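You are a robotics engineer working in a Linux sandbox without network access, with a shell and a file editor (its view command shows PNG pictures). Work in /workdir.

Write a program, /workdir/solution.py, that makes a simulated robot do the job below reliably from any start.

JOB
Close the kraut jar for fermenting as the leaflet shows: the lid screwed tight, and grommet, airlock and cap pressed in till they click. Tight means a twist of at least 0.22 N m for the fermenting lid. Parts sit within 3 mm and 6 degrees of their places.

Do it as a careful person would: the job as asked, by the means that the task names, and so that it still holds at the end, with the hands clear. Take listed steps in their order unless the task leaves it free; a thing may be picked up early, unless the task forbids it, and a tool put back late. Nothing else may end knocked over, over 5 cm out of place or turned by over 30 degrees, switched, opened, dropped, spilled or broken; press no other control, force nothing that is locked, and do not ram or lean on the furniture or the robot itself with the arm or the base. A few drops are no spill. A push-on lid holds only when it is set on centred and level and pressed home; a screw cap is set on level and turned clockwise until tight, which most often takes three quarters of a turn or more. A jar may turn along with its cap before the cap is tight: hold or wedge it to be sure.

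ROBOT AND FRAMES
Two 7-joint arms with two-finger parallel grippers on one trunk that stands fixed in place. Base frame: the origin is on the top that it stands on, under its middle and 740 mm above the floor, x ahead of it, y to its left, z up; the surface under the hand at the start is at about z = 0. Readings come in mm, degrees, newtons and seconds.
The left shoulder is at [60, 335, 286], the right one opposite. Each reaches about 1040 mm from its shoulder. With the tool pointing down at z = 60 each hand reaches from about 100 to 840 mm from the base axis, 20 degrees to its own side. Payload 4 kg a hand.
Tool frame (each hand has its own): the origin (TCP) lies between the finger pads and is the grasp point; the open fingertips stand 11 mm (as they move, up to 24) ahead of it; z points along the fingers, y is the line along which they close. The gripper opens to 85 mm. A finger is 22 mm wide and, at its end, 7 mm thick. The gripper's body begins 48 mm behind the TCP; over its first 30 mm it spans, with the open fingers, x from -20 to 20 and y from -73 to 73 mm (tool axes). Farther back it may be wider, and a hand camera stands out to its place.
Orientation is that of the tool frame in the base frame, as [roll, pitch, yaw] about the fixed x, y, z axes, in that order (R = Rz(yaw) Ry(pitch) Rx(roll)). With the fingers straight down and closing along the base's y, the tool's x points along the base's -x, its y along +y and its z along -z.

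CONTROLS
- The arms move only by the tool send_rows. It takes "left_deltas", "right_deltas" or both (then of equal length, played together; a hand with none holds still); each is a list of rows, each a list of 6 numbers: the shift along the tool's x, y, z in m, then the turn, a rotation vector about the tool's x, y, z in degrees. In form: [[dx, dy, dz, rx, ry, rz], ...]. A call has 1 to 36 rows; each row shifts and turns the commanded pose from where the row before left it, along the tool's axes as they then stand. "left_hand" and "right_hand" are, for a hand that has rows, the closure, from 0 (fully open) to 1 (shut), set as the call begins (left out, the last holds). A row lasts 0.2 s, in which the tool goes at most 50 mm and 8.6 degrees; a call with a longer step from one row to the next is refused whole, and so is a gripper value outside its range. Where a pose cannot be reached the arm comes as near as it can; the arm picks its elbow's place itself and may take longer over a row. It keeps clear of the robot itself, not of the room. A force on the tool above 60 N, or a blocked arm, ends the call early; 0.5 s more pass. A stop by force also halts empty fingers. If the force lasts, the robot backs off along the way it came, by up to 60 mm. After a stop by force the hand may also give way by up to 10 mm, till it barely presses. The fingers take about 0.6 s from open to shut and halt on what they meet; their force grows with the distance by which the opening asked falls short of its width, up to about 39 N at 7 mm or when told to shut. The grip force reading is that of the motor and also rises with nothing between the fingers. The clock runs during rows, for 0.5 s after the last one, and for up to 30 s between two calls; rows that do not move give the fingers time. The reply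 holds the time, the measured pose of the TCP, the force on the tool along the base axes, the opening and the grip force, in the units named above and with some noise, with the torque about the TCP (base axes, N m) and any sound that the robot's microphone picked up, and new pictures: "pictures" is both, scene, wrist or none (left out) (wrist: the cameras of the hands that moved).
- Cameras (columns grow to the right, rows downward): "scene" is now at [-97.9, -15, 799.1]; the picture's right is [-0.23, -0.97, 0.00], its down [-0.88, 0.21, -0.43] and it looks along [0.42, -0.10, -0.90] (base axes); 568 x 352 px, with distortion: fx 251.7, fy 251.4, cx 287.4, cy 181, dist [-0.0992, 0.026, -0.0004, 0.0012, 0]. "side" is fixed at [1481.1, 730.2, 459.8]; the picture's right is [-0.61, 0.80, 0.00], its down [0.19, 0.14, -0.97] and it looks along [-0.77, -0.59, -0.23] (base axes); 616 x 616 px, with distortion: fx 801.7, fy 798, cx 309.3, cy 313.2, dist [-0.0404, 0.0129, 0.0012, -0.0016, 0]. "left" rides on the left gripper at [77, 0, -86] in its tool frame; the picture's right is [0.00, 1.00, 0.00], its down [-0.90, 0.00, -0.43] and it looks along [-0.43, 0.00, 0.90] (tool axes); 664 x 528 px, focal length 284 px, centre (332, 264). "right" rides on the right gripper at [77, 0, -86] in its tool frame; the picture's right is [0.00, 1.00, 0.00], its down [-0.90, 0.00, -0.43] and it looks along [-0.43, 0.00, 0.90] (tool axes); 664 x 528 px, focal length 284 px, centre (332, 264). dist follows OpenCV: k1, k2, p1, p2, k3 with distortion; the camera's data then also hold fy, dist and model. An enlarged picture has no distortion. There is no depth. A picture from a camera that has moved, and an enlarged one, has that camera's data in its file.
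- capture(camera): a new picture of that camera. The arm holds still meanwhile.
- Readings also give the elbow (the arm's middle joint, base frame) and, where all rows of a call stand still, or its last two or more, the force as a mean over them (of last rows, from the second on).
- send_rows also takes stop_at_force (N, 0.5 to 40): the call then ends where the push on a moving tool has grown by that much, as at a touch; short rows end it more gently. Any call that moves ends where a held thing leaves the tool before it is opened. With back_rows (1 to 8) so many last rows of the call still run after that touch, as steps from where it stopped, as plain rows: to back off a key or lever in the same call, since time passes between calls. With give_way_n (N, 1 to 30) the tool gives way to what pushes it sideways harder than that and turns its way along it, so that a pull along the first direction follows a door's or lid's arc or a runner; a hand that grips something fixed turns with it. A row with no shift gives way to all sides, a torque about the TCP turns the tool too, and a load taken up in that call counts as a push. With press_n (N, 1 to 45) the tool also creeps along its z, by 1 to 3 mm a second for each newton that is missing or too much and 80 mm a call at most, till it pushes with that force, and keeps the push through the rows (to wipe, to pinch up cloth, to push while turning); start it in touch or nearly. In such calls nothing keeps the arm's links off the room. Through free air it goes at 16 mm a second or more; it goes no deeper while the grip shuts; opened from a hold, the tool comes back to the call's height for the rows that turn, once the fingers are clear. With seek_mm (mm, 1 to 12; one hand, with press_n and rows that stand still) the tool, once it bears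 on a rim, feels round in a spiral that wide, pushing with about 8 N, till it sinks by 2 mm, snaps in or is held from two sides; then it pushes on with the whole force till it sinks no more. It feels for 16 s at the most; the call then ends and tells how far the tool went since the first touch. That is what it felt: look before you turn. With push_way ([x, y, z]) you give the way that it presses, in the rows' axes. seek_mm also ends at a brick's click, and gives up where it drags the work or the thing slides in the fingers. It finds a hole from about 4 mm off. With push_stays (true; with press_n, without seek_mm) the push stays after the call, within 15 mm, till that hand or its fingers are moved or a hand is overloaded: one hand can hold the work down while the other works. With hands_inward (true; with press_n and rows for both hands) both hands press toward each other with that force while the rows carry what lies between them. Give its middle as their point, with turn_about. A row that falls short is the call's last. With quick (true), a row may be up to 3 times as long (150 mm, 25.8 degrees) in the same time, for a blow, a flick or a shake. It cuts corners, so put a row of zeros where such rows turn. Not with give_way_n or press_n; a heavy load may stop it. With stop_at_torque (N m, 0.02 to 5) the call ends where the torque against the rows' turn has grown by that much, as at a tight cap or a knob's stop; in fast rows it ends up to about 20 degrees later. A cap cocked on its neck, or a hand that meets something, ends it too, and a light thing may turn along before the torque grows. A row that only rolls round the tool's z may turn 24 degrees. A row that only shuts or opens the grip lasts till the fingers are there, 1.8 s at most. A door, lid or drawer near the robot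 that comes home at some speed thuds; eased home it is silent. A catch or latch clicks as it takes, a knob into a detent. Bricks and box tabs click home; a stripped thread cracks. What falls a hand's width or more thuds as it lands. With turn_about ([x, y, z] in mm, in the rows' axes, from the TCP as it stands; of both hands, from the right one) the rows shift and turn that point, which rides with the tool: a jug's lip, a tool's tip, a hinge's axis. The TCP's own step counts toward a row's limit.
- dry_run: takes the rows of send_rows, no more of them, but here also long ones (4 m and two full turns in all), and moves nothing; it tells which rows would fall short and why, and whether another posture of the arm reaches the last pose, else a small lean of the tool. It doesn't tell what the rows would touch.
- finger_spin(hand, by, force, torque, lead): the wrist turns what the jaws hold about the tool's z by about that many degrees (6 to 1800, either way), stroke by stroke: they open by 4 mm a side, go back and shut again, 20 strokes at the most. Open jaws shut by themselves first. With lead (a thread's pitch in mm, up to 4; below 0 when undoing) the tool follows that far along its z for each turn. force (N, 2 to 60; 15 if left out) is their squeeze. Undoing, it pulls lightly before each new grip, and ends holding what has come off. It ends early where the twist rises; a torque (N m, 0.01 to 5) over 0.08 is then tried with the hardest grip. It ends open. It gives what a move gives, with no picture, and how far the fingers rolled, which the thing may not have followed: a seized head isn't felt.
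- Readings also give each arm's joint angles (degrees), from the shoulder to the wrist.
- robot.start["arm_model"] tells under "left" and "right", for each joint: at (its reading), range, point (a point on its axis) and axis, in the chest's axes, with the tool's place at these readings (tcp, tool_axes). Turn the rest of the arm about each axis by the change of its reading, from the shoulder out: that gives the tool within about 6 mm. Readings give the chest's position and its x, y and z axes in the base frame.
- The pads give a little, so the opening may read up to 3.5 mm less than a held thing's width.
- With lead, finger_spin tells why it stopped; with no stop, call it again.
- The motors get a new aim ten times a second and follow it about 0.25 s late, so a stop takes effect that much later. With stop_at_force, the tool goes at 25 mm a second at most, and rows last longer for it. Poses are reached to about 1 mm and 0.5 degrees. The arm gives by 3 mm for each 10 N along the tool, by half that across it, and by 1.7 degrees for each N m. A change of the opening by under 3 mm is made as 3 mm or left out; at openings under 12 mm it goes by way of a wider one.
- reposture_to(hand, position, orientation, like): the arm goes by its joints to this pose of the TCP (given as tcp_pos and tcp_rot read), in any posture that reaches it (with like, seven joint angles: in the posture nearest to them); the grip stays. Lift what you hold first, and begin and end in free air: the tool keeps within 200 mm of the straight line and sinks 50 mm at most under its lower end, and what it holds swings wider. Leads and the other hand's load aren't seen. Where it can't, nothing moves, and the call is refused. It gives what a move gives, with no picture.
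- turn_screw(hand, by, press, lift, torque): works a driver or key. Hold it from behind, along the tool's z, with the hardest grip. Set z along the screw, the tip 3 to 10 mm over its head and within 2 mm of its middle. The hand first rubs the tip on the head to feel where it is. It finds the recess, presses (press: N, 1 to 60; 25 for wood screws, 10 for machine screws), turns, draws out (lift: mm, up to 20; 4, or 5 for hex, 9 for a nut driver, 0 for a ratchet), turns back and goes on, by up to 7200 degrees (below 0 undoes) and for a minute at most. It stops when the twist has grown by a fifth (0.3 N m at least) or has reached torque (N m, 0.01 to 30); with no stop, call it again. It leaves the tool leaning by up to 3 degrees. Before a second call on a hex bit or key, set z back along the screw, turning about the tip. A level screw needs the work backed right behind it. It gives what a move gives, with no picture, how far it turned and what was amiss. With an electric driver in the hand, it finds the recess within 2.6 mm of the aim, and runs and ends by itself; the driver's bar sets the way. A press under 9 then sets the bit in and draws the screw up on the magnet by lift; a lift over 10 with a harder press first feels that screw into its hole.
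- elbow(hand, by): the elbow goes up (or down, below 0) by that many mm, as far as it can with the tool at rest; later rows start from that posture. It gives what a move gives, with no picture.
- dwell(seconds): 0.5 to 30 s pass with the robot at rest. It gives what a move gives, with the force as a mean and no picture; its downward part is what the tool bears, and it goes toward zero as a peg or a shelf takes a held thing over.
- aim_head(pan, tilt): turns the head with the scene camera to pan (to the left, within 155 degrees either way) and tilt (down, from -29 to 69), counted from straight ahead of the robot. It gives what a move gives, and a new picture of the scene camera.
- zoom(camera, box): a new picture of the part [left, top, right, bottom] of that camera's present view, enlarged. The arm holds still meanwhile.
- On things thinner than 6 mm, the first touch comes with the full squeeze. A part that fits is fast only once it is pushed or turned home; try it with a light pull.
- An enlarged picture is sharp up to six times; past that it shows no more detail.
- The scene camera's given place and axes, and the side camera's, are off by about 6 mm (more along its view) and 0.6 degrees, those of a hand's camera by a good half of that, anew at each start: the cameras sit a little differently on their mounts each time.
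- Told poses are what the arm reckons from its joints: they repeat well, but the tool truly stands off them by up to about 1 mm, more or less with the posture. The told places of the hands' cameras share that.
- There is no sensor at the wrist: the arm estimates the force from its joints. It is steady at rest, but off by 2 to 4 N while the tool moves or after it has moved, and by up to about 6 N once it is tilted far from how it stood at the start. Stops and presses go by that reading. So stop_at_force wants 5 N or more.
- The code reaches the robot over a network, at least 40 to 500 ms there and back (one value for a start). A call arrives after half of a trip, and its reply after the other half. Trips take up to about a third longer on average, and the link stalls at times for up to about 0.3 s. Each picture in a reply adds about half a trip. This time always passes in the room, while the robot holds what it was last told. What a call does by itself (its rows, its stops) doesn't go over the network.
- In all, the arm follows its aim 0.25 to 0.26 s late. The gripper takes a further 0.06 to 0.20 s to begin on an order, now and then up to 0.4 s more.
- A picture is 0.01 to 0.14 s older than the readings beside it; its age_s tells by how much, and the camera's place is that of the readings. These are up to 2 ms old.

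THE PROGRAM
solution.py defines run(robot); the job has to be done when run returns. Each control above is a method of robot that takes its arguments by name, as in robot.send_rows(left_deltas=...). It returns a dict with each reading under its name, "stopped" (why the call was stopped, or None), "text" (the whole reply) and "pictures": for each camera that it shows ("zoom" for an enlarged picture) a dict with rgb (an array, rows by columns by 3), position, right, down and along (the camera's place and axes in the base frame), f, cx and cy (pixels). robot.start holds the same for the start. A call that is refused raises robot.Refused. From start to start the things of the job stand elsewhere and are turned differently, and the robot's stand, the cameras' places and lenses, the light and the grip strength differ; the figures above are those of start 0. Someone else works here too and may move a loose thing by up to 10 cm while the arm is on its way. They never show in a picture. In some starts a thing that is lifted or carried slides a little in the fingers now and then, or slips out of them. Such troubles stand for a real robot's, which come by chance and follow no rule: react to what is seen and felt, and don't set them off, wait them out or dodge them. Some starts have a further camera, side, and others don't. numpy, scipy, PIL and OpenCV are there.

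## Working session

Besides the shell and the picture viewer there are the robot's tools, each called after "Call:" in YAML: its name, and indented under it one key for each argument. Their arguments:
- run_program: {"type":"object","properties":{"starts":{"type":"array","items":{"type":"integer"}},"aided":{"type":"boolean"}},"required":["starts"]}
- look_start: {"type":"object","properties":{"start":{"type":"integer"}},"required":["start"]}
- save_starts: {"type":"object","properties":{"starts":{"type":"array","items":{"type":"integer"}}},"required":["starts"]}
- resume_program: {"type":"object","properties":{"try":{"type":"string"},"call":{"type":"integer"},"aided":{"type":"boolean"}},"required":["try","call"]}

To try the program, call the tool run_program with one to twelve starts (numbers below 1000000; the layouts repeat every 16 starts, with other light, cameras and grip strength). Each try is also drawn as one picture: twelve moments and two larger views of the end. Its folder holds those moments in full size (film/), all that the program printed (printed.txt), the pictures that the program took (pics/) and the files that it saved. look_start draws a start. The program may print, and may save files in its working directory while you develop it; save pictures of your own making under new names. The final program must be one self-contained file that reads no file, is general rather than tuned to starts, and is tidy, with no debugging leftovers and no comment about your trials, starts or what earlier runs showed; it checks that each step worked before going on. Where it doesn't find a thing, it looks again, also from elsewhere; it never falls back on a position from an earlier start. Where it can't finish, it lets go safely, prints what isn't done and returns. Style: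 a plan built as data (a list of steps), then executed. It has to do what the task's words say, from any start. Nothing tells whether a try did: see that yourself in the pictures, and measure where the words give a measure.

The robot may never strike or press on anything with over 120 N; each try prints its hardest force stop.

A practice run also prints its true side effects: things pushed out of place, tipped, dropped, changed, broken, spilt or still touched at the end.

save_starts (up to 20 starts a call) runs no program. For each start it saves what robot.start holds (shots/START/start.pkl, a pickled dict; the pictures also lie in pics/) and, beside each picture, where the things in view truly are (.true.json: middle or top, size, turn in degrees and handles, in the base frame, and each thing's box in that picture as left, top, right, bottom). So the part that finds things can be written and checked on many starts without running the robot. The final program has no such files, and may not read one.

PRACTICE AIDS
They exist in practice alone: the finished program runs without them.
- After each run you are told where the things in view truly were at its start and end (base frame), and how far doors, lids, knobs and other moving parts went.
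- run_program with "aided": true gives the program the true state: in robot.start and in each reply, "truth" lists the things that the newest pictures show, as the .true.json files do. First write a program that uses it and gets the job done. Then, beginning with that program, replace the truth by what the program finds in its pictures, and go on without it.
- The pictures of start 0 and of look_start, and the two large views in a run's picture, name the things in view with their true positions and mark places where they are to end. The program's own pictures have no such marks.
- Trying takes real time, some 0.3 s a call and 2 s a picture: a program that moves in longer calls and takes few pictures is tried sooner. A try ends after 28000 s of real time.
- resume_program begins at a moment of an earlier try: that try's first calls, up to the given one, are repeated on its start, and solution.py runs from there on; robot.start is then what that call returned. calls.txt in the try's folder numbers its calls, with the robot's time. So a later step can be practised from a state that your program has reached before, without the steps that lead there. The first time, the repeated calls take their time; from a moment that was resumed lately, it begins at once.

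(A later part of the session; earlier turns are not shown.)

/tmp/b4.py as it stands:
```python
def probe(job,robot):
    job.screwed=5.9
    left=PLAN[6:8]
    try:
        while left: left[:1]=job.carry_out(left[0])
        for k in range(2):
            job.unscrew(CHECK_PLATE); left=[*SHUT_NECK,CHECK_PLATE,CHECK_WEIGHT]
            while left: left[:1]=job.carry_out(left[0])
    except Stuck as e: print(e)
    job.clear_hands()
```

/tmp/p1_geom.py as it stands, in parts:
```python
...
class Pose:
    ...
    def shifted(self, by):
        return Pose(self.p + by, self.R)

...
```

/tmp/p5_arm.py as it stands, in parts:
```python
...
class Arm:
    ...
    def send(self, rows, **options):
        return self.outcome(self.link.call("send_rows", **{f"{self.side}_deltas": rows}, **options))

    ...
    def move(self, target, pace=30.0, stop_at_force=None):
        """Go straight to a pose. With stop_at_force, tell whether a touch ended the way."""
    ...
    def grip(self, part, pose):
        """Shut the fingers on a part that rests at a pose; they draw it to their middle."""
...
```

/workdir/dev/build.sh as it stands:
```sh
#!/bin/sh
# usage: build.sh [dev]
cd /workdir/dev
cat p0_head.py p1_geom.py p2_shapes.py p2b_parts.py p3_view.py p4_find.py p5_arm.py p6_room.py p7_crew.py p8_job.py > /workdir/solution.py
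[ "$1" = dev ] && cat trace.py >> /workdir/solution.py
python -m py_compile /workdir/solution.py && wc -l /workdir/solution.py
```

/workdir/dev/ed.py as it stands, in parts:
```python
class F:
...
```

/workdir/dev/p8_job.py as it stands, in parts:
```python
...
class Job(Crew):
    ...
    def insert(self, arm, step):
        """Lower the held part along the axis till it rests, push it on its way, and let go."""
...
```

```bash
cd /workdir && cat dev/p7_crew.py; cat dev/ed.py; tail -25 solution.py
```

```text
# ----------------------------------------------------------------------------- getting about and looking

class Crew:
    """Both arms in their room: how they get about, and how they find and measure things."""

    def __init__(self, robot):
        self.link, self.refusal, self.head = Link(robot), robot.Refused, Mount()
        self.arms = [Arm(self.link, side) for side in ("right", "left")]
        self.room, self.active = Room(self.arms), self.arms[0]
        self.offsets = {arm: np.zeros(3) for arm in self.arms}

    def follow_route(self, arm, posture, tool=None):
        barred = []
        while len(barred) < 4:
            trip = (arm, arm.posture, posture, hand_cloud(arm.gap, arm.part, arm.held), [arm.part], barred)
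            way = self.room.route(*trip) or self.room.route(*trip, margin=12)
            if way is None:
                break
            for node in way:
                if not arm.swing(node, tool if node is posture else None):
                    barred.append((arm.posture, node))
                    break
            else:
                return
        raise Setback(f"the {arm.side} arm has no clear way")

    def park(self, arm):
        if np.abs(arm.posture - self.room.parking(arm)).max() > 5:
            arm.back_out()
            self.follow_route(arm, self.room.parking(arm))

    def travel(self, reach):
        """Bring an arm to a hover pose. Only one arm is out at a time."""
        if reach.arm is not self.active:
            self.park(self.active)
        self.active = reach.arm
        self.follow_route(reach.arm, reach.posture, reach.hover)

    def lookout(self, arm, place, yaw, back=0.0):
        tool = Pose(place + heading(yaw) * back, hand_axes(yaw))
        return self.room.reach(arm, tool, tool, hand_cloud(85), self.room.solids(arm), least=20)

    def tour(self, place, count, arms=None, target=None, back=0.0):
        """Take an arm to up to count lookouts over a place, or back from it on the camera's side. Each is turned
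        well away from the others and has a free sight of the target, if there is one."""
        inward = unit((self.room.where[JAR].p - place) * [1, 1, 0])
        for shift in (0 * UP, UP * 60, inward * 80 + UP * 40, inward * 160 + UP * 80, inward * 260 + UP * 100):
            left = [self.lookout(arm, place + shift, yaw, back) for arm in arms or self.arms for yaw in YAWS[::2]]
            left = [reach for reach in filter(None, left)
                    if target is None or reach.sight(target, self.room.solids(reach.arm)) > 3]
            if left:
                break
        while left and count:
            reach = min(left, key=lambda r: r.cost + 0.1 * np.abs(r.posture - r.arm.posture).sum())
            left.remove(reach)
            if self.room.route(reach.arm, reach.arm.posture, reach.posture, hand_cloud(85)):
                self.travel(reach)
                yield reach.arm
                left = [r for r in left if r.arm is reach.arm and angle_between(r.tool.R[:, 0], reach.tool.R[:, 0]) > 85]
                count -= 1

    def look_from_head(self, pan):
        return View(self.link.call("aim_head", pan=pan, tilt=58)["pictures"]["scene"], self.head)

    def round_the_jar(self, arm, height, turns):
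        """Take an arm over the jar, with its camera at these turns from the arm's own direction."""
        jar = self.room.where[JAR].p
        for extra in turns:
            for change in (0, 25, -25):
                reach = self.lookout(arm, jar + UP * height, bearing(jar - arm.chain.shoulder) + extra + change)
                if reach is not None and self.room.route(arm, arm.posture, reach.posture, hand_cloud(85)):
                    self.travel(reach)
                    yield
                    break

    @staticmethod
    def tuck_in(arm):
        """Take an elbow that stands out straight inward, away from what is beside the robot. The hand rides along."""
        chain, tool = arm.chain, arm.pose
        first, second = arm.posture[:2] * chain.signs[:2]
        upper, side = chain.upper * turn(UP * first) @ turn((0, second, 0)) @ UP, np.copysign(1, second)
        outward = upper[1] * np.sign(chain.shoulder[1])
        for x, y in np.linspace(upper[:2], (max(upper[0], 30), 0), 4)[1:] if outward > 10 else ():
            moved = vec(x, y, np.sqrt(chain.upper ** 2 - x ** 2 - y ** 2))
            posture = chain.complete(bearing(side * moved), side * angle_between(moved, UP),
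                                     tool.shifted(moved - upper), arm.posture)
            if posture is not None:
                arm.swing(posture)

    def unfold(self, arm):
        """Swing the arm out of its first posture, with the elbow inside and the hand kept low on the way."""
        self.tuck_in(arm)
        goal = self.room.aloft(arm, 470, 20)
        highest = max(tool.p[2] for tool in arm.chain.place([arm.posture, goal])[2])
        for posture in np.linspace(arm.posture, goal, 2 + int(np.abs(goal - arm.posture)[:6].max() / 30))[1:]:
            while arm.chain.place([posture])[2][0].p[2] > highest + 1:
                posture += vec(0, 0, 0, 1, 0, -1, 0) * np.sign(posture)
            arm.swing(posture)

    def get_ready(self):
        for _ in range(3):
            try:
                return self.survey()
            except (Setback, self.refusal) as setback:
                print(setback)
        raise Stuck("the arms do not get round the table")

    def survey(self):
        """Find the jar, the leaflet and the parts, and learn how each hand's camera sits."""
        room = self.room
        for arm in sorted(self.arms, key=lambda arm: arm is not self.active):
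            self.unfold(arm)
            room.marks.append(arm.pose.p[:2])
            arm.swing(room.parking(arm))
            arm.look()
        overviews, wide, close = [], [], {arm: [] for arm in self.arms}
        for pan in (0, -40, 40):
            overviews.append(self.look_from_head(pan))
            jar = jar_place(overviews[-1:])
            if jar is not None:
                break
        else:
            jar = jar_place([arm.last_view for arm in self.arms])
        if jar is None:
            raise Stuck("the jar is not to be seen")
        room.note(JAR, Pose(jar))
        for arm in self.arms:
            wide += [arm.look() for _ in self.round_the_jar(arm, 380, (-135, -45, 45, 135))]
        room.note(JAR, Pose(jar_place(wide + overviews)))
        leaflet = find_leaflet(overviews + wide, room.where[JAR].p)
        leaflet = leaflet or find_leaflet([self.look_from_head(pan) for pan in (-40, 40)] + wide, room.where[JAR].p)
        if leaflet is not None:
            room.note(LEAFLET, leaflet)
        for arm in self.arms[::-1]:
            for _ in self.round_the_jar(arm, 220, (135, 15, -105) if arm is self.arms[1] else (-105, 15, 135)):
                wide.append(arm.look())
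                close[arm].append(arm.look_closely(room.where[JAR].p + UP * 100, 80))
        self.take_stock(wide, close)

    def take_stock(self, wide, close):
        room, groups = self.room, {}
        for arm in self.arms:
            calibrate_by_fingers(arm.mount, wide)
        for thing in ON_TABLE:
            found = [s for view in wide for s in sightings(view, thing, thing.tilts[:1], self.accounted(view, thing))]
            group = agreed(found, thing.shape)
            if len(group) >= 3:
                groups[thing] = group
                room.where[thing] = max(group, key=lambda s: s.score).pose
        jars = {}
        for arm in self.arms:
            calibrate(arm.mount, [(thing.shape, group) for thing, group in groups.items() if thing.tilts[0] == 0])
            jars[arm] = fit_jar(close[arm], room.where[JAR].p)
        room.note(JAR, Pose(np.mean([jar.p for jar in jars.values()], 0), jars[self.arms[0]].R))
        self.offsets = {arm: jar.p - room.where[JAR].p for arm, jar in jars.items()}
        for thing, group in groups.items():
            room.note(thing, best_fit(thing, group)[1])

    def accounted(self, view, thing):
        """The mask of what other things, whose places are known, cover in a picture."""
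        mask = np.zeros(view.rgb.shape[:2], np.uint8)
        for other, pose in self.room.where.items():
            if other is not thing:
                border = np.ones((5, 5) if other is LEAFLET else (1, 1))
                mask |= cv2.dilate(view.cover(other.shape, pose).astype(np.uint8), border)
        return mask > 0

    def search(self, thing, near):
        """Look for a thing on the table from one lookout after another, the nearest first."""
        room = self.room
        room.where.pop(thing, None)
        self.active.open_to(85)
        grid = np.mgrid[150:800:210, -330:331:220, 0:1].reshape(3, -1).T.astype(float)
        grid = grid[room.beyond_known(grid) < 120]
        for place in [near * [1, 1, 0], *sorted(grid, key=lambda place: np.linalg.norm(place - near))]:
            views = [arm.look() for arm in self.tour(place + UP * 290, 3)]
            found = [s for view in views for s in sightings(view, thing, thing.tilts, self.accounted(view, thing))]
            for _ in range(2):
                group = agreed(found, thing.shape)
                if group:
                    middle = group[0].pose.carry(thing.shape.middle)
                    if self.make_sure(thing, middle, group):
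                        return
                    found = [s for s in found if np.linalg.norm(s.pose.carry(thing.shape.middle) - middle) > 22]
        raise Stuck(f"the {thing.name} is not to be found")

    def make_sure(self, thing, middle, hints):
        """Look at a hinted place from close by and from several sides, and note the thing if it rests there."""
        views = [arm.look_closely(middle, thing.shape.radius + 40) for arm in self.tour(middle + UP * 130, 3, target=middle)]
        found = [s for view in views
                 for s in sightings(view, thing, thing.tilts, self.accounted(view, thing), near=middle, within=40)]
        found = found or [Sighting(view, hint.pose, hint.score) for view in views for hint in hints]
        if found:
            score, pose = best_fit(thing, found)
            if score > 0.55:
                self.room.note(thing, pose)
        return thing in self.room.where

    def known(self, arm, thing):
        """A thing's pose as this arm reckons it."""
        return self.room.where[thing].shifted(self.offsets[arm])

    def learn(self, arm, thing, pose):
        self.room.where[thing] = pose.shifted(-self.offsets[arm])

    def screens(self, arm, thing):
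        """The things that may hide parts of a thing from this arm's camera."""
        place = self.room.where[thing].p
        near = [other for other, pose in self.room.where.items()
                if other not in (thing, LEAFLET, arm.part) and np.linalg.norm((pose.p - place)[:2]) < 130]
        in_hand = [(arm.part.shape, arm.pose @ arm.held)] if arm.part else []
        return [(other.shape, self.known(arm, other)) for other in near] + in_hand

    def measure(self, arm, thing):
        """Measure a thing anew from where the arm stands; tell how well the picture bears it out."""
        shape, pose, screens = thing.shape, self.known(arm, thing), self.screens(arm, thing)
        view = arm.look_closely(pose.carry(shape.middle), max(shape.radius, shape.height / 2) + 22)
        if pose.p[2] > 60:
            fit = fit_raised([view], shape, pose, screens, play=0.3)
            score, sight = match(view, thing, fit, screens), unit(fit.p - view.camera.p) * [1, 1, 0]
            # A flat view tells little of depth, so along it the fit is mostly set aside.
            fit = fit.shifted(0.7 * (sight @ sight) * ((pose.p - fit.p) @ sight) * sight)
        else:
            score, fit = best_rest([view], thing, [pose], 8, screens)
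        if score > 0.45:
            self.learn(arm, thing, fit)
        return score

    def measure_in_hand(self, arm, seat=None):
        """Measure the held part anew. A seat under it is fitted to the same picture, so that both share its errors."""
        shape = arm.part.shape
        view = arm.look_closely((arm.pose @ arm.held).carry(shape.middle), max(shape.radius, shape.height / 2) + 18)
        score, held = fit_in_hand(view, arm.part, arm.held)
        if score > 0.55:
            arm.held = held
        if seat is not None:
            screens = self.screens(arm, seat)
            fit = fit_raised([view], seat.shape, self.known(arm, seat), screens, play=0.02, reach=3)
            if edge_support(view, seat.shape, fit, screens) > 0.72:
                self.learn(arm, seat, fit)
        return score

    def inspect(self, part, ledges):
        """Measure a part on the jar from two sides; tell how well the pictures bear it out. If it is not
        where it was put, it may stand aside on one of the ledges (heights)."""
        arm, shape = self.active, part.shape
        pose, screens = self.known(arm, part), self.screens(arm, part)
        arm.open_to(85)
        top = max(135, pose.p[2] + shape.height)
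        views = [arm.look_closely(pose.carry(shape.middle), max(shape.radius, shape.height / 2) + 22)
                 for _ in self.tour(vec(*pose.p[:2], top + 60), 2, [arm])]
        if not views:
            raise Setback(f"the {arm.side} hand does not get over the jar")
        fits, shaded = [], part is not self.room.stack[-1]
        for start, reach in [(pose, 5)] + [(Pose(vec(*pose.p[:2], z)), reach) for z in ledges for reach in (10, 28)]:
            fit = fit_raised(views, shape, start, screens, reach=reach)
            fits.append((np.mean([edge_support(view, shape, fit, screens) if shaded else match(view, part, fit, screens)
                                  for view in views]), fit))
            if fits[-1][0] > 0.68:
                break
        score, pose = max(fits, key=lambda fit: fit[0])
        if score > 0.45:
            self.learn(arm, part, pose)
        return score

    def look_under_lid(self, part, height):
        """Measure a part in the shut jar through the glass. Each picture tells how far, across the line of sight,
        it is beside the lid."""
        arm, shape = self.active, part.shape
        jar, screens = self.known(arm, JAR).p, self.screens(arm, part)
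        pose = Pose(vec(*self.known(arm, PLATE).p[:2], height))
        arm.open_to(85)
        ways, shifts = [0.1 * way for way in LEVEL], list(0.1 * (pose.p - jar)[:2])
        for _ in self.tour(jar + UP * 145, 2, [arm], back=90):
            view = arm.look_closely(jar + UP * 105, 60)
            lid = fit_raised([view], LID.shape, self.known(arm, LID), [], play=0.02, reach=3)
            fit = fit_raised([view], shape, pose, screens, play=0.02, reach=4)
            if edge_support(view, shape, fit, screens) > 0.55:
                ways.append(unit(np.cross(UP, view.camera.p - jar)))
                shifts.append(ways[-1] @ (fit.p - lid.p))
        self.learn(arm, part, Pose(jar + np.linalg.lstsq(np.array(ways), shifts, rcond=None)[0] + UP * height))
class F:
    def __init__(s,f): s.f='/workdir/dev/'+f; s.s=open(s.f).read()
    def __call__(s,a,b):
        assert s.s.count(a)==1,(s.s.count(a),a)
        s.s=s.s.replace(a,b); open(s.f,'w').write(s.s)
    def __init__(s,robot):
        s.r=robot; s.s=dict(robot.start)
        s.h=min(('left','right'),key=lambda h:s.s[h+'_tcp_pos'][2])
    def c(s,name,**k):
        r=getattr(s.r,name)(**k); s.s.update(r); return r
    def g(s,n): return np.array(s.s[s.h+'_'+n],float)
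    def R(s): return Rotation.from_euler('xyz',s.g('tcp_rot'),degrees=True).as_matrix()
    def rows(s,rows,**k): return s.c('send_rows',**{s.h+'_deltas':rows},**k)
    def gap(s,g,n=1): return s.rows([[0]*6]*n,**{s.h+'_hand':float(1-g/85)})
    def shift(s,d): return s.rows([list(s.R().T@np.array(d)/1000)+[0,0,0]])
    def show(s,tag):
        t={x['name'].split()[-1]:x for x in s.r.capture(camera='scene')['truth']}
        print(tag,s.g('tcp_pos'),'F',s.g('wrist_force'),'T',s.g('ft_torque')[2],'gap',s.g('finger_gap'),'|',*['%s %d,%d,%d y%d'%(n,*t[n]['centre'],t[n]['yaw']) for n in('jar','plate','weight','lid') if n in t])
def run(robot):
    p=P(robot)
    def show(tag):
        t={x['name'].split()[-1]:x for x in robot.capture(camera='scene')['truth']}
        print(tag,p.g('tcp_pos'),'rot',p.g('tcp_rot')[2],'F',p.g('wrist_force'),'T',p.g('ft_torque')[2],'gap',p.g('finger_gap'),'|',*['%s %d,%d,%d y%d t%d'%(n,*t[n]['centre'],t[n]['yaw'],t[n]['tilt']) for n in('jar','lid') if n in t])
    show('start'); z0=p.g('tcp_pos')[2]
    for i in range(5):
        r=p.rows([[0,0,-0.0015,0,0,0]]+[[0]*6]*3); show('up %s %s'%(r['stopped'],r.get('heard')))
        if abs(p.g('wrist_force')[2])>7: break
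    for i in range(5):
        if p.g('tcp_pos')[2]>z0+3.5: break
        r=p.rows([[0,0,0,0,0,-4]]+[[0]*6]*3); show('turn %s %s'%(r['stopped'],r.get('heard')))
```

```bash
cd /workdir && python - <<'E'
import sys; sys.path.insert(0,'dev')
from ed import F
f=F('p8_job.py')
f("""        arm.grip(LID, arm.pose @ held)
        if arm.move(arm.aim.shifted(UP * 10), pace=2, stop_at_force=8):
""","""        arm.grip(LID, arm.pose @ held)
        for _ in range(4):
            arm.move(arm.aim.shifted(UP * 1.5))
            arm.send([arm.STILL] * 3)
        if arm.move(arm.aim.shifted(UP * 10), pace=2, stop_at_force=8):
""")
f("or it stops there and yields to a light pull.","or it stops there and yields to a slow, light pull.")
E
python dev/mkresume.py 074_start198 223 /tmp/b4.py
```

```text
2117 /workdir/solution.py
```

Call:
resume_program:
  try: "074_start198"
  call: 223
  aided: true

```text
start 198: the program ran to its end; ended at 1491 s after 393 calls; force stops 0; side effects: none; picture: runs/078_start198/film.png
truly, at the start (base frame, mm): stemmed press plate middle [438.0, -156.0, 20.0], turned -120.0 degrees; stoneware weight middle [564.0, 8.0, 13.0], turned 100.0 degrees; lip seal middle [428.0, 220.0, 6.0], turned -47.0 degrees; airlock bell middle [119.0, 7.0, 16.0], turned 105.0 degrees; fermenting lid middle [799.0, -47.0, 19.0], turned 119.0 degrees; rubber grommet middle [128.0, 123.0, 10.0], turned 111.0 degrees; airlock cup middle [203.0, -110.0, 19.0], turned -168.0 degrees; airlock cap middle [199.0, 14.0, 7.0], turned 103.0 degrees; square kraut jar middle [438.0, -10.0, 68.0], turned 180.0 degrees; airlock block middle [278.0, -60.0, 12.0], turned 180.0 degrees; fermenting jar leaflet middle [731.0, -267.0, 133.0], turned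 170.0 degrees
truly, at the end (base frame, mm): stemmed press plate middle [437.0, -11.0, 105.0], turned -120.0 degrees; stoneware weight middle [437.0, -11.0, 102.0], turned 75.0 degrees; lip seal middle [438.0, -11.0, 132.0], turned -85.0 degrees; airlock bell middle [119.0, 7.0, 16.0], turned 105.0 degrees; fermenting lid middle [438.0, -10.0, 141.0], turned -28.0 degrees; rubber grommet middle [128.0, 123.0, 10.0], turned 111.0 degrees; airlock cup middle [203.0, -110.0, 19.0], turned -168.0 degrees; airlock cap middle [199.0, 14.0, 7.0], turned 103.0 degrees; airlock block middle [278.0, -60.0, 12.0], turned 180.0 degrees
the plate is 3.4 mm off the middle, so the lid comes off again
lid: the fingers shut to 0 mm and not on the lid
lid: it is no longer where it was
the plate is 1.1 mm off the middle, so the lid comes off again
the plate is 0.6 mm off the middle, so the lid comes off again
calls 394 robot t 1491.3 cpu 22 heard []
```

```bash
cd /workdir && ls runs/078_start198 && cat runs/078_start198/printed.txt && sed -n 1,110p runs/078_start198/trace.txt | cut -c1-230
```

```text
calls.txt
film
film.png
pics
printed.txt
rec.pkl
solution.py
trace.txt
the plate is 3.4 mm off the middle, so the lid comes off again
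lid: the fingers shut to 0 mm and not on the lid
lid: it is no longer where it was
the plate is 1.1 mm off the middle, so the lid comes off again
the plate is 0.6 mm off the middle, so the lid comes off again
calls 394 robot t 1491.3 cpu 22 heard []
  #1 TRUTH jar 438,-11,68 plate 439,-14,105 weight 440,-14,102
  #9 t531 under lid plate [ 1.4 -3.1]
the plate is 3.4 mm off the middle, so the lid comes off again
  #14 TRUTH plate 440,-14,105 weight 440,-15,102
  #16 TRUTH jar 438,-10,68 plate 440,-13,105 weight 440,-14,102
     #16 finger_spin [438.8, -9.8, 169.1] F [0.3, 0.0, -0.8] gap 67.5  -180.0 
  #19 TRUTH weight 441,-14,102
     #19 finger_spin [438.0, -10.0, 179.8] F [0.2, -0.5, -0.7] gap 45.6  -560.0 it has come off its thread and is still held
  #20 t612 grip lid 45.6 40.5 [437.9 -10.  179.6] [-0.   0.2 45.3]
  #31 t623 in hand lid 0.78 slid [ 0.5 -0.9  0.8] tipped [ 0.  0. -0.] gap 45.6
  #38 t641 in hand lid 0.81 slid [-0.7  1.6 -0.2] tipped [ 0. -0.  0.] gap 45.6
     #41 send_rows [299.9, 151.5, 46.0] F [-0.3, 0.7, 0.1] gap 45.6   stopped in row 8 (right hand): the force on the tool changed by as much as was asked; the 
  #43 t650 set down
  #48 t660 inspect seal 0.83 [438.9 -11.2 126.4] tilt 0.6 from jar [ 0.3 -0.4]
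     #53 send_rows press 9 [438.7, -11.1, 154.7] F [-1.4, -1.9, 9.3] gap 68.1   
     #54 send_rows press 18 [438.9, -11.4, 154.4] F [-2.0, -1.1, 18.8] gap 69.3   
     #55 send_rows press 10.799999999999999 [439.0, -11.4, 154.8] F [-1.5, -0.9, 11.1] gap 68.1   
     #56 send_rows press 6 [439.0, -11.1, 154.9] F [-2.0, -1.6, 6.6] gap 67.5   
     #57 send_rows [439.2, -10.9, 195.1] F [1.1, -0.7, 0.1] gap 67.2   stopped in row 2 (right hand): the held thing left the tool; the commanded pose is now the
  #63 t684 inspect seal 0.84 [439.3 -11.2 126.3] tilt 0.7 from jar [ 0.7 -0.4]
the seal is in place
  #68 t692 inspect plate 0.80 [441.5 -14.1  85.3] tilt 0.1 from jar [ 2.9 -3.3]
  #72 TRUTH plate 438,-11,105 weight 438,-11,102
  #79 t711 inspect plate 0.76 [438.8 -11.7  85.2] tilt 0.0 from jar [ 0.2 -0.9]
the plate is in place
  #79 t711 plan lid left cost 10 lean 0 open 64 [ 37.  16.   0. 128.  -0.  37.  -7.]
  #83 t722 measure left lid 0.82 [299.9 149.8   0. ] tilt 0.0 change [0.6 0.7 0. ]
lid: the fingers shut to 0 mm and not on the lid
  #88 t731 plan lid left cost 8 lean 0 open 64 [ 37.  16.   0. 128.  -0.  37.  -7.]
  #91 t734 measure left lid 0.18 [299.9 149.8   0. ] tilt 0.0 change [0. 0. 0.]
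lid: it is no longer where it was
  #104 t769 make sure lid [257.2 187.4  19. ] [257.  187.7   0. ] tilt 0.0
  #104 t769 plan lid right cost 16 lean 15 open 64 [ 68.  32.  -0. 101.  -4.  32.  10.]
  #108 t782 measure right lid 0.94 [257.8 188.4   0. ] tilt 0.0 change [0.4 0.3 0. ]
  #111 t789 grip lid 45.9 40.8 [257.  186.9  46.9] [-10.4   0.1  45.8]
  #115 t794 in hand lid 0.86 slid [ 0.5  1.1 -0.4] tipped [-0.  0. -0.] gap 45.9
  #117 t796 measure right seal 0.98 [439.1 -11.2 125.9] tilt 0.7 change [-0.2  0.  -0.4]
  #120 t799 in hand lid 0.84 slid [-0.4 -0.1  0.9] tipped [-0.  0. -0.] gap 45.9 seat [0. 0. 0.]
  #129 t813 inspect lid 0.73 [438.8 -10.5 127.8] tilt 0.2 from jar [0.2 0.3]
     #135 finger_spin [437.8, -9.8, 173.0] F [0.2, -0.1, 0.6] gap 68.1  90.0 
     #138 finger_spin [438.3, -10.1, 167.8] F [-0.8, 0.2, -0.2] gap 68.4  442.0 the twist at the wrist rose to the torque asked for
  #145 t890 inspect lid 0.77 [438.6 -11.  122.1] tilt 0.4 from jar [ 0.1 -0.2]
the lid is in place
  #152 t901 under lid plate [-0.1 -1.1]
the plate is in place
  #158 t910 under lid weight [-0.3 -0.9]
the weight is in place
the plate is 1.1 mm off the middle, so the lid comes off again
  #163 TRUTH plate 438,-12,105
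  #165 TRUTH plate 438,-11,105
     #165 finger_spin [438.7, -9.5, 169.6] F [-0.8, 0.0, 0.7] gap 68.7  -180.0 
     #168 finger_spin [437.4, -10.2, 179.8] F [0.2, -0.5, -0.4] gap 45.6  -380.0 it has come off its thread and is still held
  #169 t972 grip lid 45.6 40.7 [437.4 -10.3 179.7] [-0.1  0.2 45.4]
  #180 t984 in hand lid 0.84 slid [-0.5 -0.3  1.3] tipped [ 0. -0.  0.] gap 45.6
  #183 t988 in hand lid 0.82 slid [ 0.4 -1.   6.3] tipped [ 0.4 -0.2  0.1] gap 45.6
     #186 send_rows [299.4, 151.1, 52.9] F [-0.7, -0.6, 1.3] gap 45.6   stopped in row 8 (right hand): the force on the tool changed by as much as was asked; the 
  #188 t997 set down
  #193 t1007 inspect seal 0.86 [439.4 -11.3 126.1] tilt 0.4 from jar [ 0.8 -0.5]
     #198 send_rows press 9 [439.5, -11.1, 154.7] F [0.1, -0.8, 9.4] gap 68.1   
     #199 send_rows press 18 [439.7, -11.2, 154.2] F [-0.7, -2.0, 19.1] gap 69.3   
     #200 send_rows press 10.799999999999999 [439.6, -11.0, 154.5] F [-0.2, -1.3, 11.1] gap 68.1   
     #201 send_rows press 6 [439.6, -10.8, 154.7] F [-0.7, -0.5, 6.6] gap 67.5   
     #202 send_rows [439.2, -11.6, 195.5] F [0.5, 0.6, -0.2] gap 67.2   stopped in row 2 (right hand): the held thing left the tool; the commanded pose is now the
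  #208 t1033 inspect seal 0.90 [439.2 -11.4 126.1] tilt 0.9 from jar [ 0.6 -0.7]
the seal is in place
  #213 t1041 inspect plate 0.80 [439.2 -12.2  85.1] tilt 0.0 from jar [ 0.7 -1.4]
  #224 t1058 inspect plate 0.77 [438.9 -11.6  85.2] tilt 0.1 from jar [ 0.3 -0.8]
the plate is in place
  #224 t1058 plan lid left cost 10 lean 0 open 64 [ 37.  16.   0. 128.  -0.  37.  -7.]
  #228 t1069 measure left lid 0.83 [298.8 149.3   0. ] tilt 0.0 change [-0.6  0.2  0. ]
  #231 t1076 grip lid 46.5 40.9 [298.7 149.1  44.5] [-0.1 -0.1 44.5]
  #235 t1082 in hand lid 0.88 slid [-0.1  2.1  0.3] tipped [0. 0. 0.] gap 46.5
  #237 t1083 measure left seal 0.92 [438.1 -11.8 126.2] tilt 1.2 change [-0.5  0.5  0.1]
  #240 t1086 in hand lid 0.91 slid [ 0.1 -0.3 -0. ] tipped [0. 0. 0.] gap 46.5 seat [0. 0. 0.]
  #249 t1100 inspect lid 0.79 [437.9 -11.8 128.1] tilt 0.5 from jar [-0.  -0.1]
     #255 finger_spin [437.7, -10.9, 172.7] F [1.9, 1.6, -1.3] gap 68.1  90.0 
  #258 TRUTH plate 438,-10,105 weight 438,-10,102
     #258 finger_spin [438.2, -10.2, 168.2] F [0.3, 1.3, -0.7] gap 68.4  432.0 the twist at the wrist rose to the torque asked for
  #265 t1177 inspect lid 0.73 [437.9 -11.3 122.1] tilt 0.4 from jar [0.  0.4]
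the lid is in place
  #272 t1189 under lid plate [ 0.1 -0.6]
the plate is in place
  #278 t1198 under lid weight [-0.2 -0.7]
the weight is in place
the plate is 0.6 mm off the middle, so the lid comes off again
  #283 TRUTH weight 437,-10,102
  #285 TRUTH plate 438,-11,105 weight 438,-11,102
     #285 finger_spin [437.6, -9.5, 169.3] F [1.1, -0.2, -1.1] gap 68.7  -180.0 
  #288 TRUTH weight 437,-11,102
     #288 finger_spin [437.6, -10.3, 180.9] F [2.0, 1.1, -0.1] gap 45.6  -570.0 it has come off its thread and is still held
  #289 t1277 grip lid 45.6 41.0 [437.6 -10.3 180.9] [ 0.   0.2 45.5]
  #300 t1288 in hand lid 0.88 slid [-0.8 -1.5  1.6] tipped [ 0.  0. -0.] gap 45.6
  #306 t1298 in hand lid 0.86 slid [-0.8  0.5 -0.6] tipped [ 0.  0. -0.] gap 45.6
     #309 send_rows [425.9, 201.8, 46.8] F [-0.6, 1.3, 0.5] gap 45.6   stopped in row 8 (left hand): the force on the tool changed by as much as was asked; the c
  #311 t1308 set down
  #317 t1318 inspect seal 0.84 [438.3 -12.1 127.1] tilt 0.3 from jar [ 0.4 -0.4]
     #322 send_rows press 9 [438.6, -12.1, 155.3] F [-1.9, 1.8, 10.3] gap 68.1   
     #323 send_rows press 18 [438.2, -12.1, 154.9] F [-1.8, 2.2, 19.7] gap 69.3   
     #324 send_rows press 10.799999999999999 [438.2, -12.2, 155.3] F [-1.4, 1.9, 11.9] gap 68.1   
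     #325 send_rows press 6 [438.2, -12.3, 155.4] F [-1.5, 2.3, 7.4] gap 67.5   
     #326 send_rows [439.1, -12.2, 196.1] F [-0.2, -1.0, -1.4] gap 67.2   stopped in row 2 (left hand): the held thing left the tool; the commanded pose is now the 
  #332 t1344 inspect seal 0.84 [438.6 -11.9 126.9] tilt 0.3 from jar [ 0.6 -0.2]
the seal is in place
  #337 t1352 inspect plate 0.77 [437.5 -12.5  86. ] tilt 0.4 from jar [-0.4 -0.8]
the plate is in place
  #337 t1352 plan lid left cost 2 lean 0 open 64 [ 20.  24.   0. 113.  -0.  43.  -5.]
  #341 t1358 measure left lid 0.82 [424.9 200.6   0. ] tilt 0.0 change [-0.1  0.6  0. ]
  #344 t1364 grip lid 46.5 40.9 [425.  200.8  44.2] [-0.   0.1 44.2]
  #348 t1370 in hand lid 0.92 slid [0.6 1.4 0.5] tipped [ 0.  0. -0.] gap 46.5
  #350 t1371 measure left seal 0.92 [438.3 -11.8 126.6] tilt 0.7 change [-0.2  0.1 -0.3]
```

View /workdir/runs/078_start198/film.png

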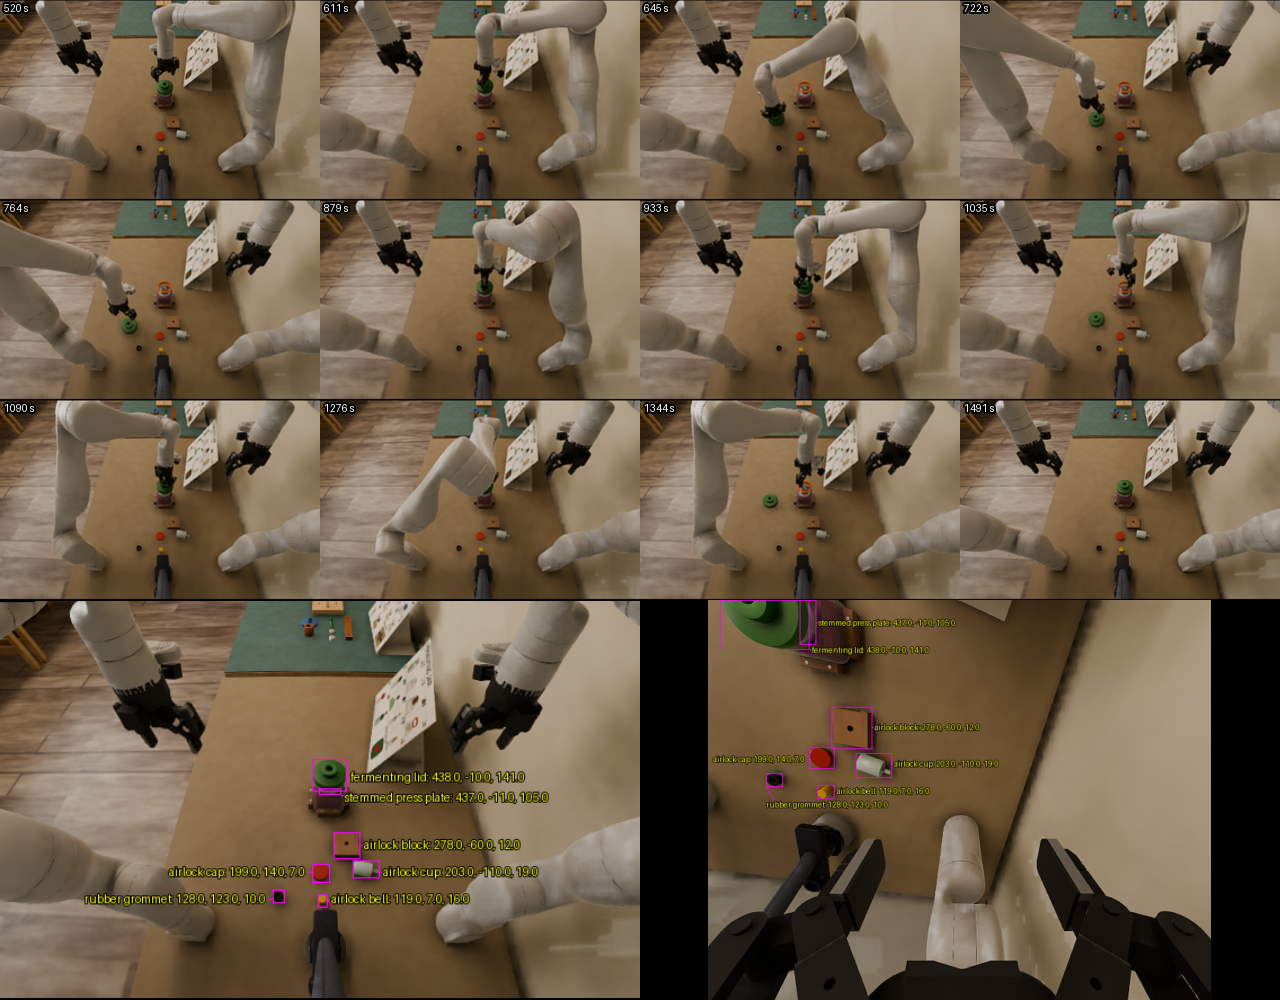

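```bash
cd /workdir && sh dev/build.sh && mkdir -p dev/good079 && cp dev/p[0-8]*.py dev/good079/ && cp solution.py dev/good079/solution_final.py; python -m pyflakes solution.py 2>&1 | head; grep -n -i -E "truth|open\(|pickle|debug|trial|TODO|start [0-9]|run [0-9]" solution.py; awk 'length>125' solution.py | wc -l; cat dev/p0_head.py dev/p2b_parts.py
```

```text
2045 /workdir/solution.py
python3.13: No module named pyflakes
1
"""Close the kraut jar: plate, weight, seal, lid, grommet, airlock cup, bell and cap, in the leaflet's order.

Lengths are in mm, angles in degrees and forces in N. Things are found by colour and measured by fitting their
outlines to the edges in the pictures. The list PLAN near the end holds the steps that run() carries out.
"""

import heapq
from copy import copy
from dataclasses import dataclass, replace
from functools import cached_property
from itertools import product
from typing import Callable

import cv2
import numpy as np
from scipy.optimize import least_squares
from scipy.spatial.transform import Rotation



# ----------------------------------------------------------------------------- the things of the job

@dataclass(frozen=True)
class Grip:
    """Where the fingers take a part: the height on its axis, the width there and how far the tips reach past.
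    A ring is taken by its wall, beside the axis, and rubber squashes between the pads."""

    level: float
    width: float
    bite: float
    beside: float = 0.0
    squashes: float = 0.0


@dataclass(frozen=True, eq=False)
class Thing:
    """A thing's look: colour holds ranges of hue, saturation and brightness; tilts are the ways it can rest."""

    name: str
    shape: Shape
    colour: tuple
    tilts: tuple = (0,)
    grip: Grip = None
    dark_hole: bool = False

    @property
    def loose(self):
        return self.grip is not None


SOFT = "soft"
WHITE = ((-60, 300), (0, 0.22), (0.85, 3))
JAR = Thing("jar", Prism(square(44, 20.5), 85, [ring(37, 135), ring(41, 135), ring(37, 106)], foot=False),
            ((-55, 4), (0.2, 0.9), (0.3, 1.6)))
LEAFLET = Thing("leaflet", Board(420, 151, 265), WHITE)
BLOCK = Thing("block", Prism(square(35), 24, [ring(5.75, 24)]), ((20, 32), (0.5, 0.7), (0.6, 1.25)), dark_hole=True)
PLATE = Thing("plate", Round((0, 0), (33, 0), (33, 4), (6, 4, SOFT), (6, 38.5), (4.5, 40), (0, 40)),
              WHITE, (0, 128), Grip(28, 12, 10))
WEIGHT = Thing("weight", Round((7, 0), (21, 0), (21, 26), (7, 26)),
               ((14, 31), (0.56, 0.95), (0.4, 1.2)), (0, 90), Grip(20, 42, 6), dark_hole=True)
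SEAL = Thing("seal", Round((32.5, 0), (35.5, 0), (35.5, 9.5, SOFT), (41, 9.5), (41, 11.5), (32.5, 11.5)),
             ((16, 34), (0.66, 1), (1.0, 3)), (0, 180), Grip(9, 10.8, 6, beside=35.6))
LID = Thing("lid", Round((42, 0), (47, 0), (47, 20), (23, 20), (23, 38), (10.2, 38), (8.9, 36.5), (8.9, 17), (42, 17)),
            ((75, 140), (0.25, 1), (0.2, 1.5)), (0, 180), Grip(30, 46, 7.5))
GROMMET = Thing("grommet", Round((5, 0), (7, 0), (8, 1), (8, 10, SOFT), (14, 10), (14, 20), (6.9, 20), (5.3, 18.5, SOFT)),
                ((-60, 300), (0, 1), (0, 0.48)), (0, 90, 180), Grip(15, 28, 3.5, squashes=10))
CUP = Thing("cup", Round((0, 0), (3.8, 0), (5, 1.2), (5, 20), (19, 20), (19, 69.2), (18.2, 70, SOFT), (16.8, 70, SOFT),
                         (16, 69.2), (16, 23), (5, 23), (5, 62), (3.5, 63.5, SOFT), (0, 63.5)),
            ((-60, 300), (0, 0.26), (0.6, 3)), (90, 180), Grip(47, 38, 12))
BELL = Thing("bell", Round((8.5, 0), (10.9, 0), (10.9, 30.7), (9.7, 32), (0, 32), (0, 29), (8.5, 29)),
             ((35, 56), (0.52, 1), (0.7, 3)), (0, 90, 180), Grip(26, 22, 6))
CAP = Thing("cap", Round((19.5, 0), (23, 0), (23, 11.7), (21.8, 13), (0, 13), (0, 10), (19.5, 10)),
            ((-12, 17), (0.62, 1), (0.5, 3)), (0, 90, 180), Grip(7, 46, 5))
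ON_TABLE = (LID, SEAL, CAP, BELL, PLATE, CUP, GROMMET, BLOCK, WEIGHT)
```

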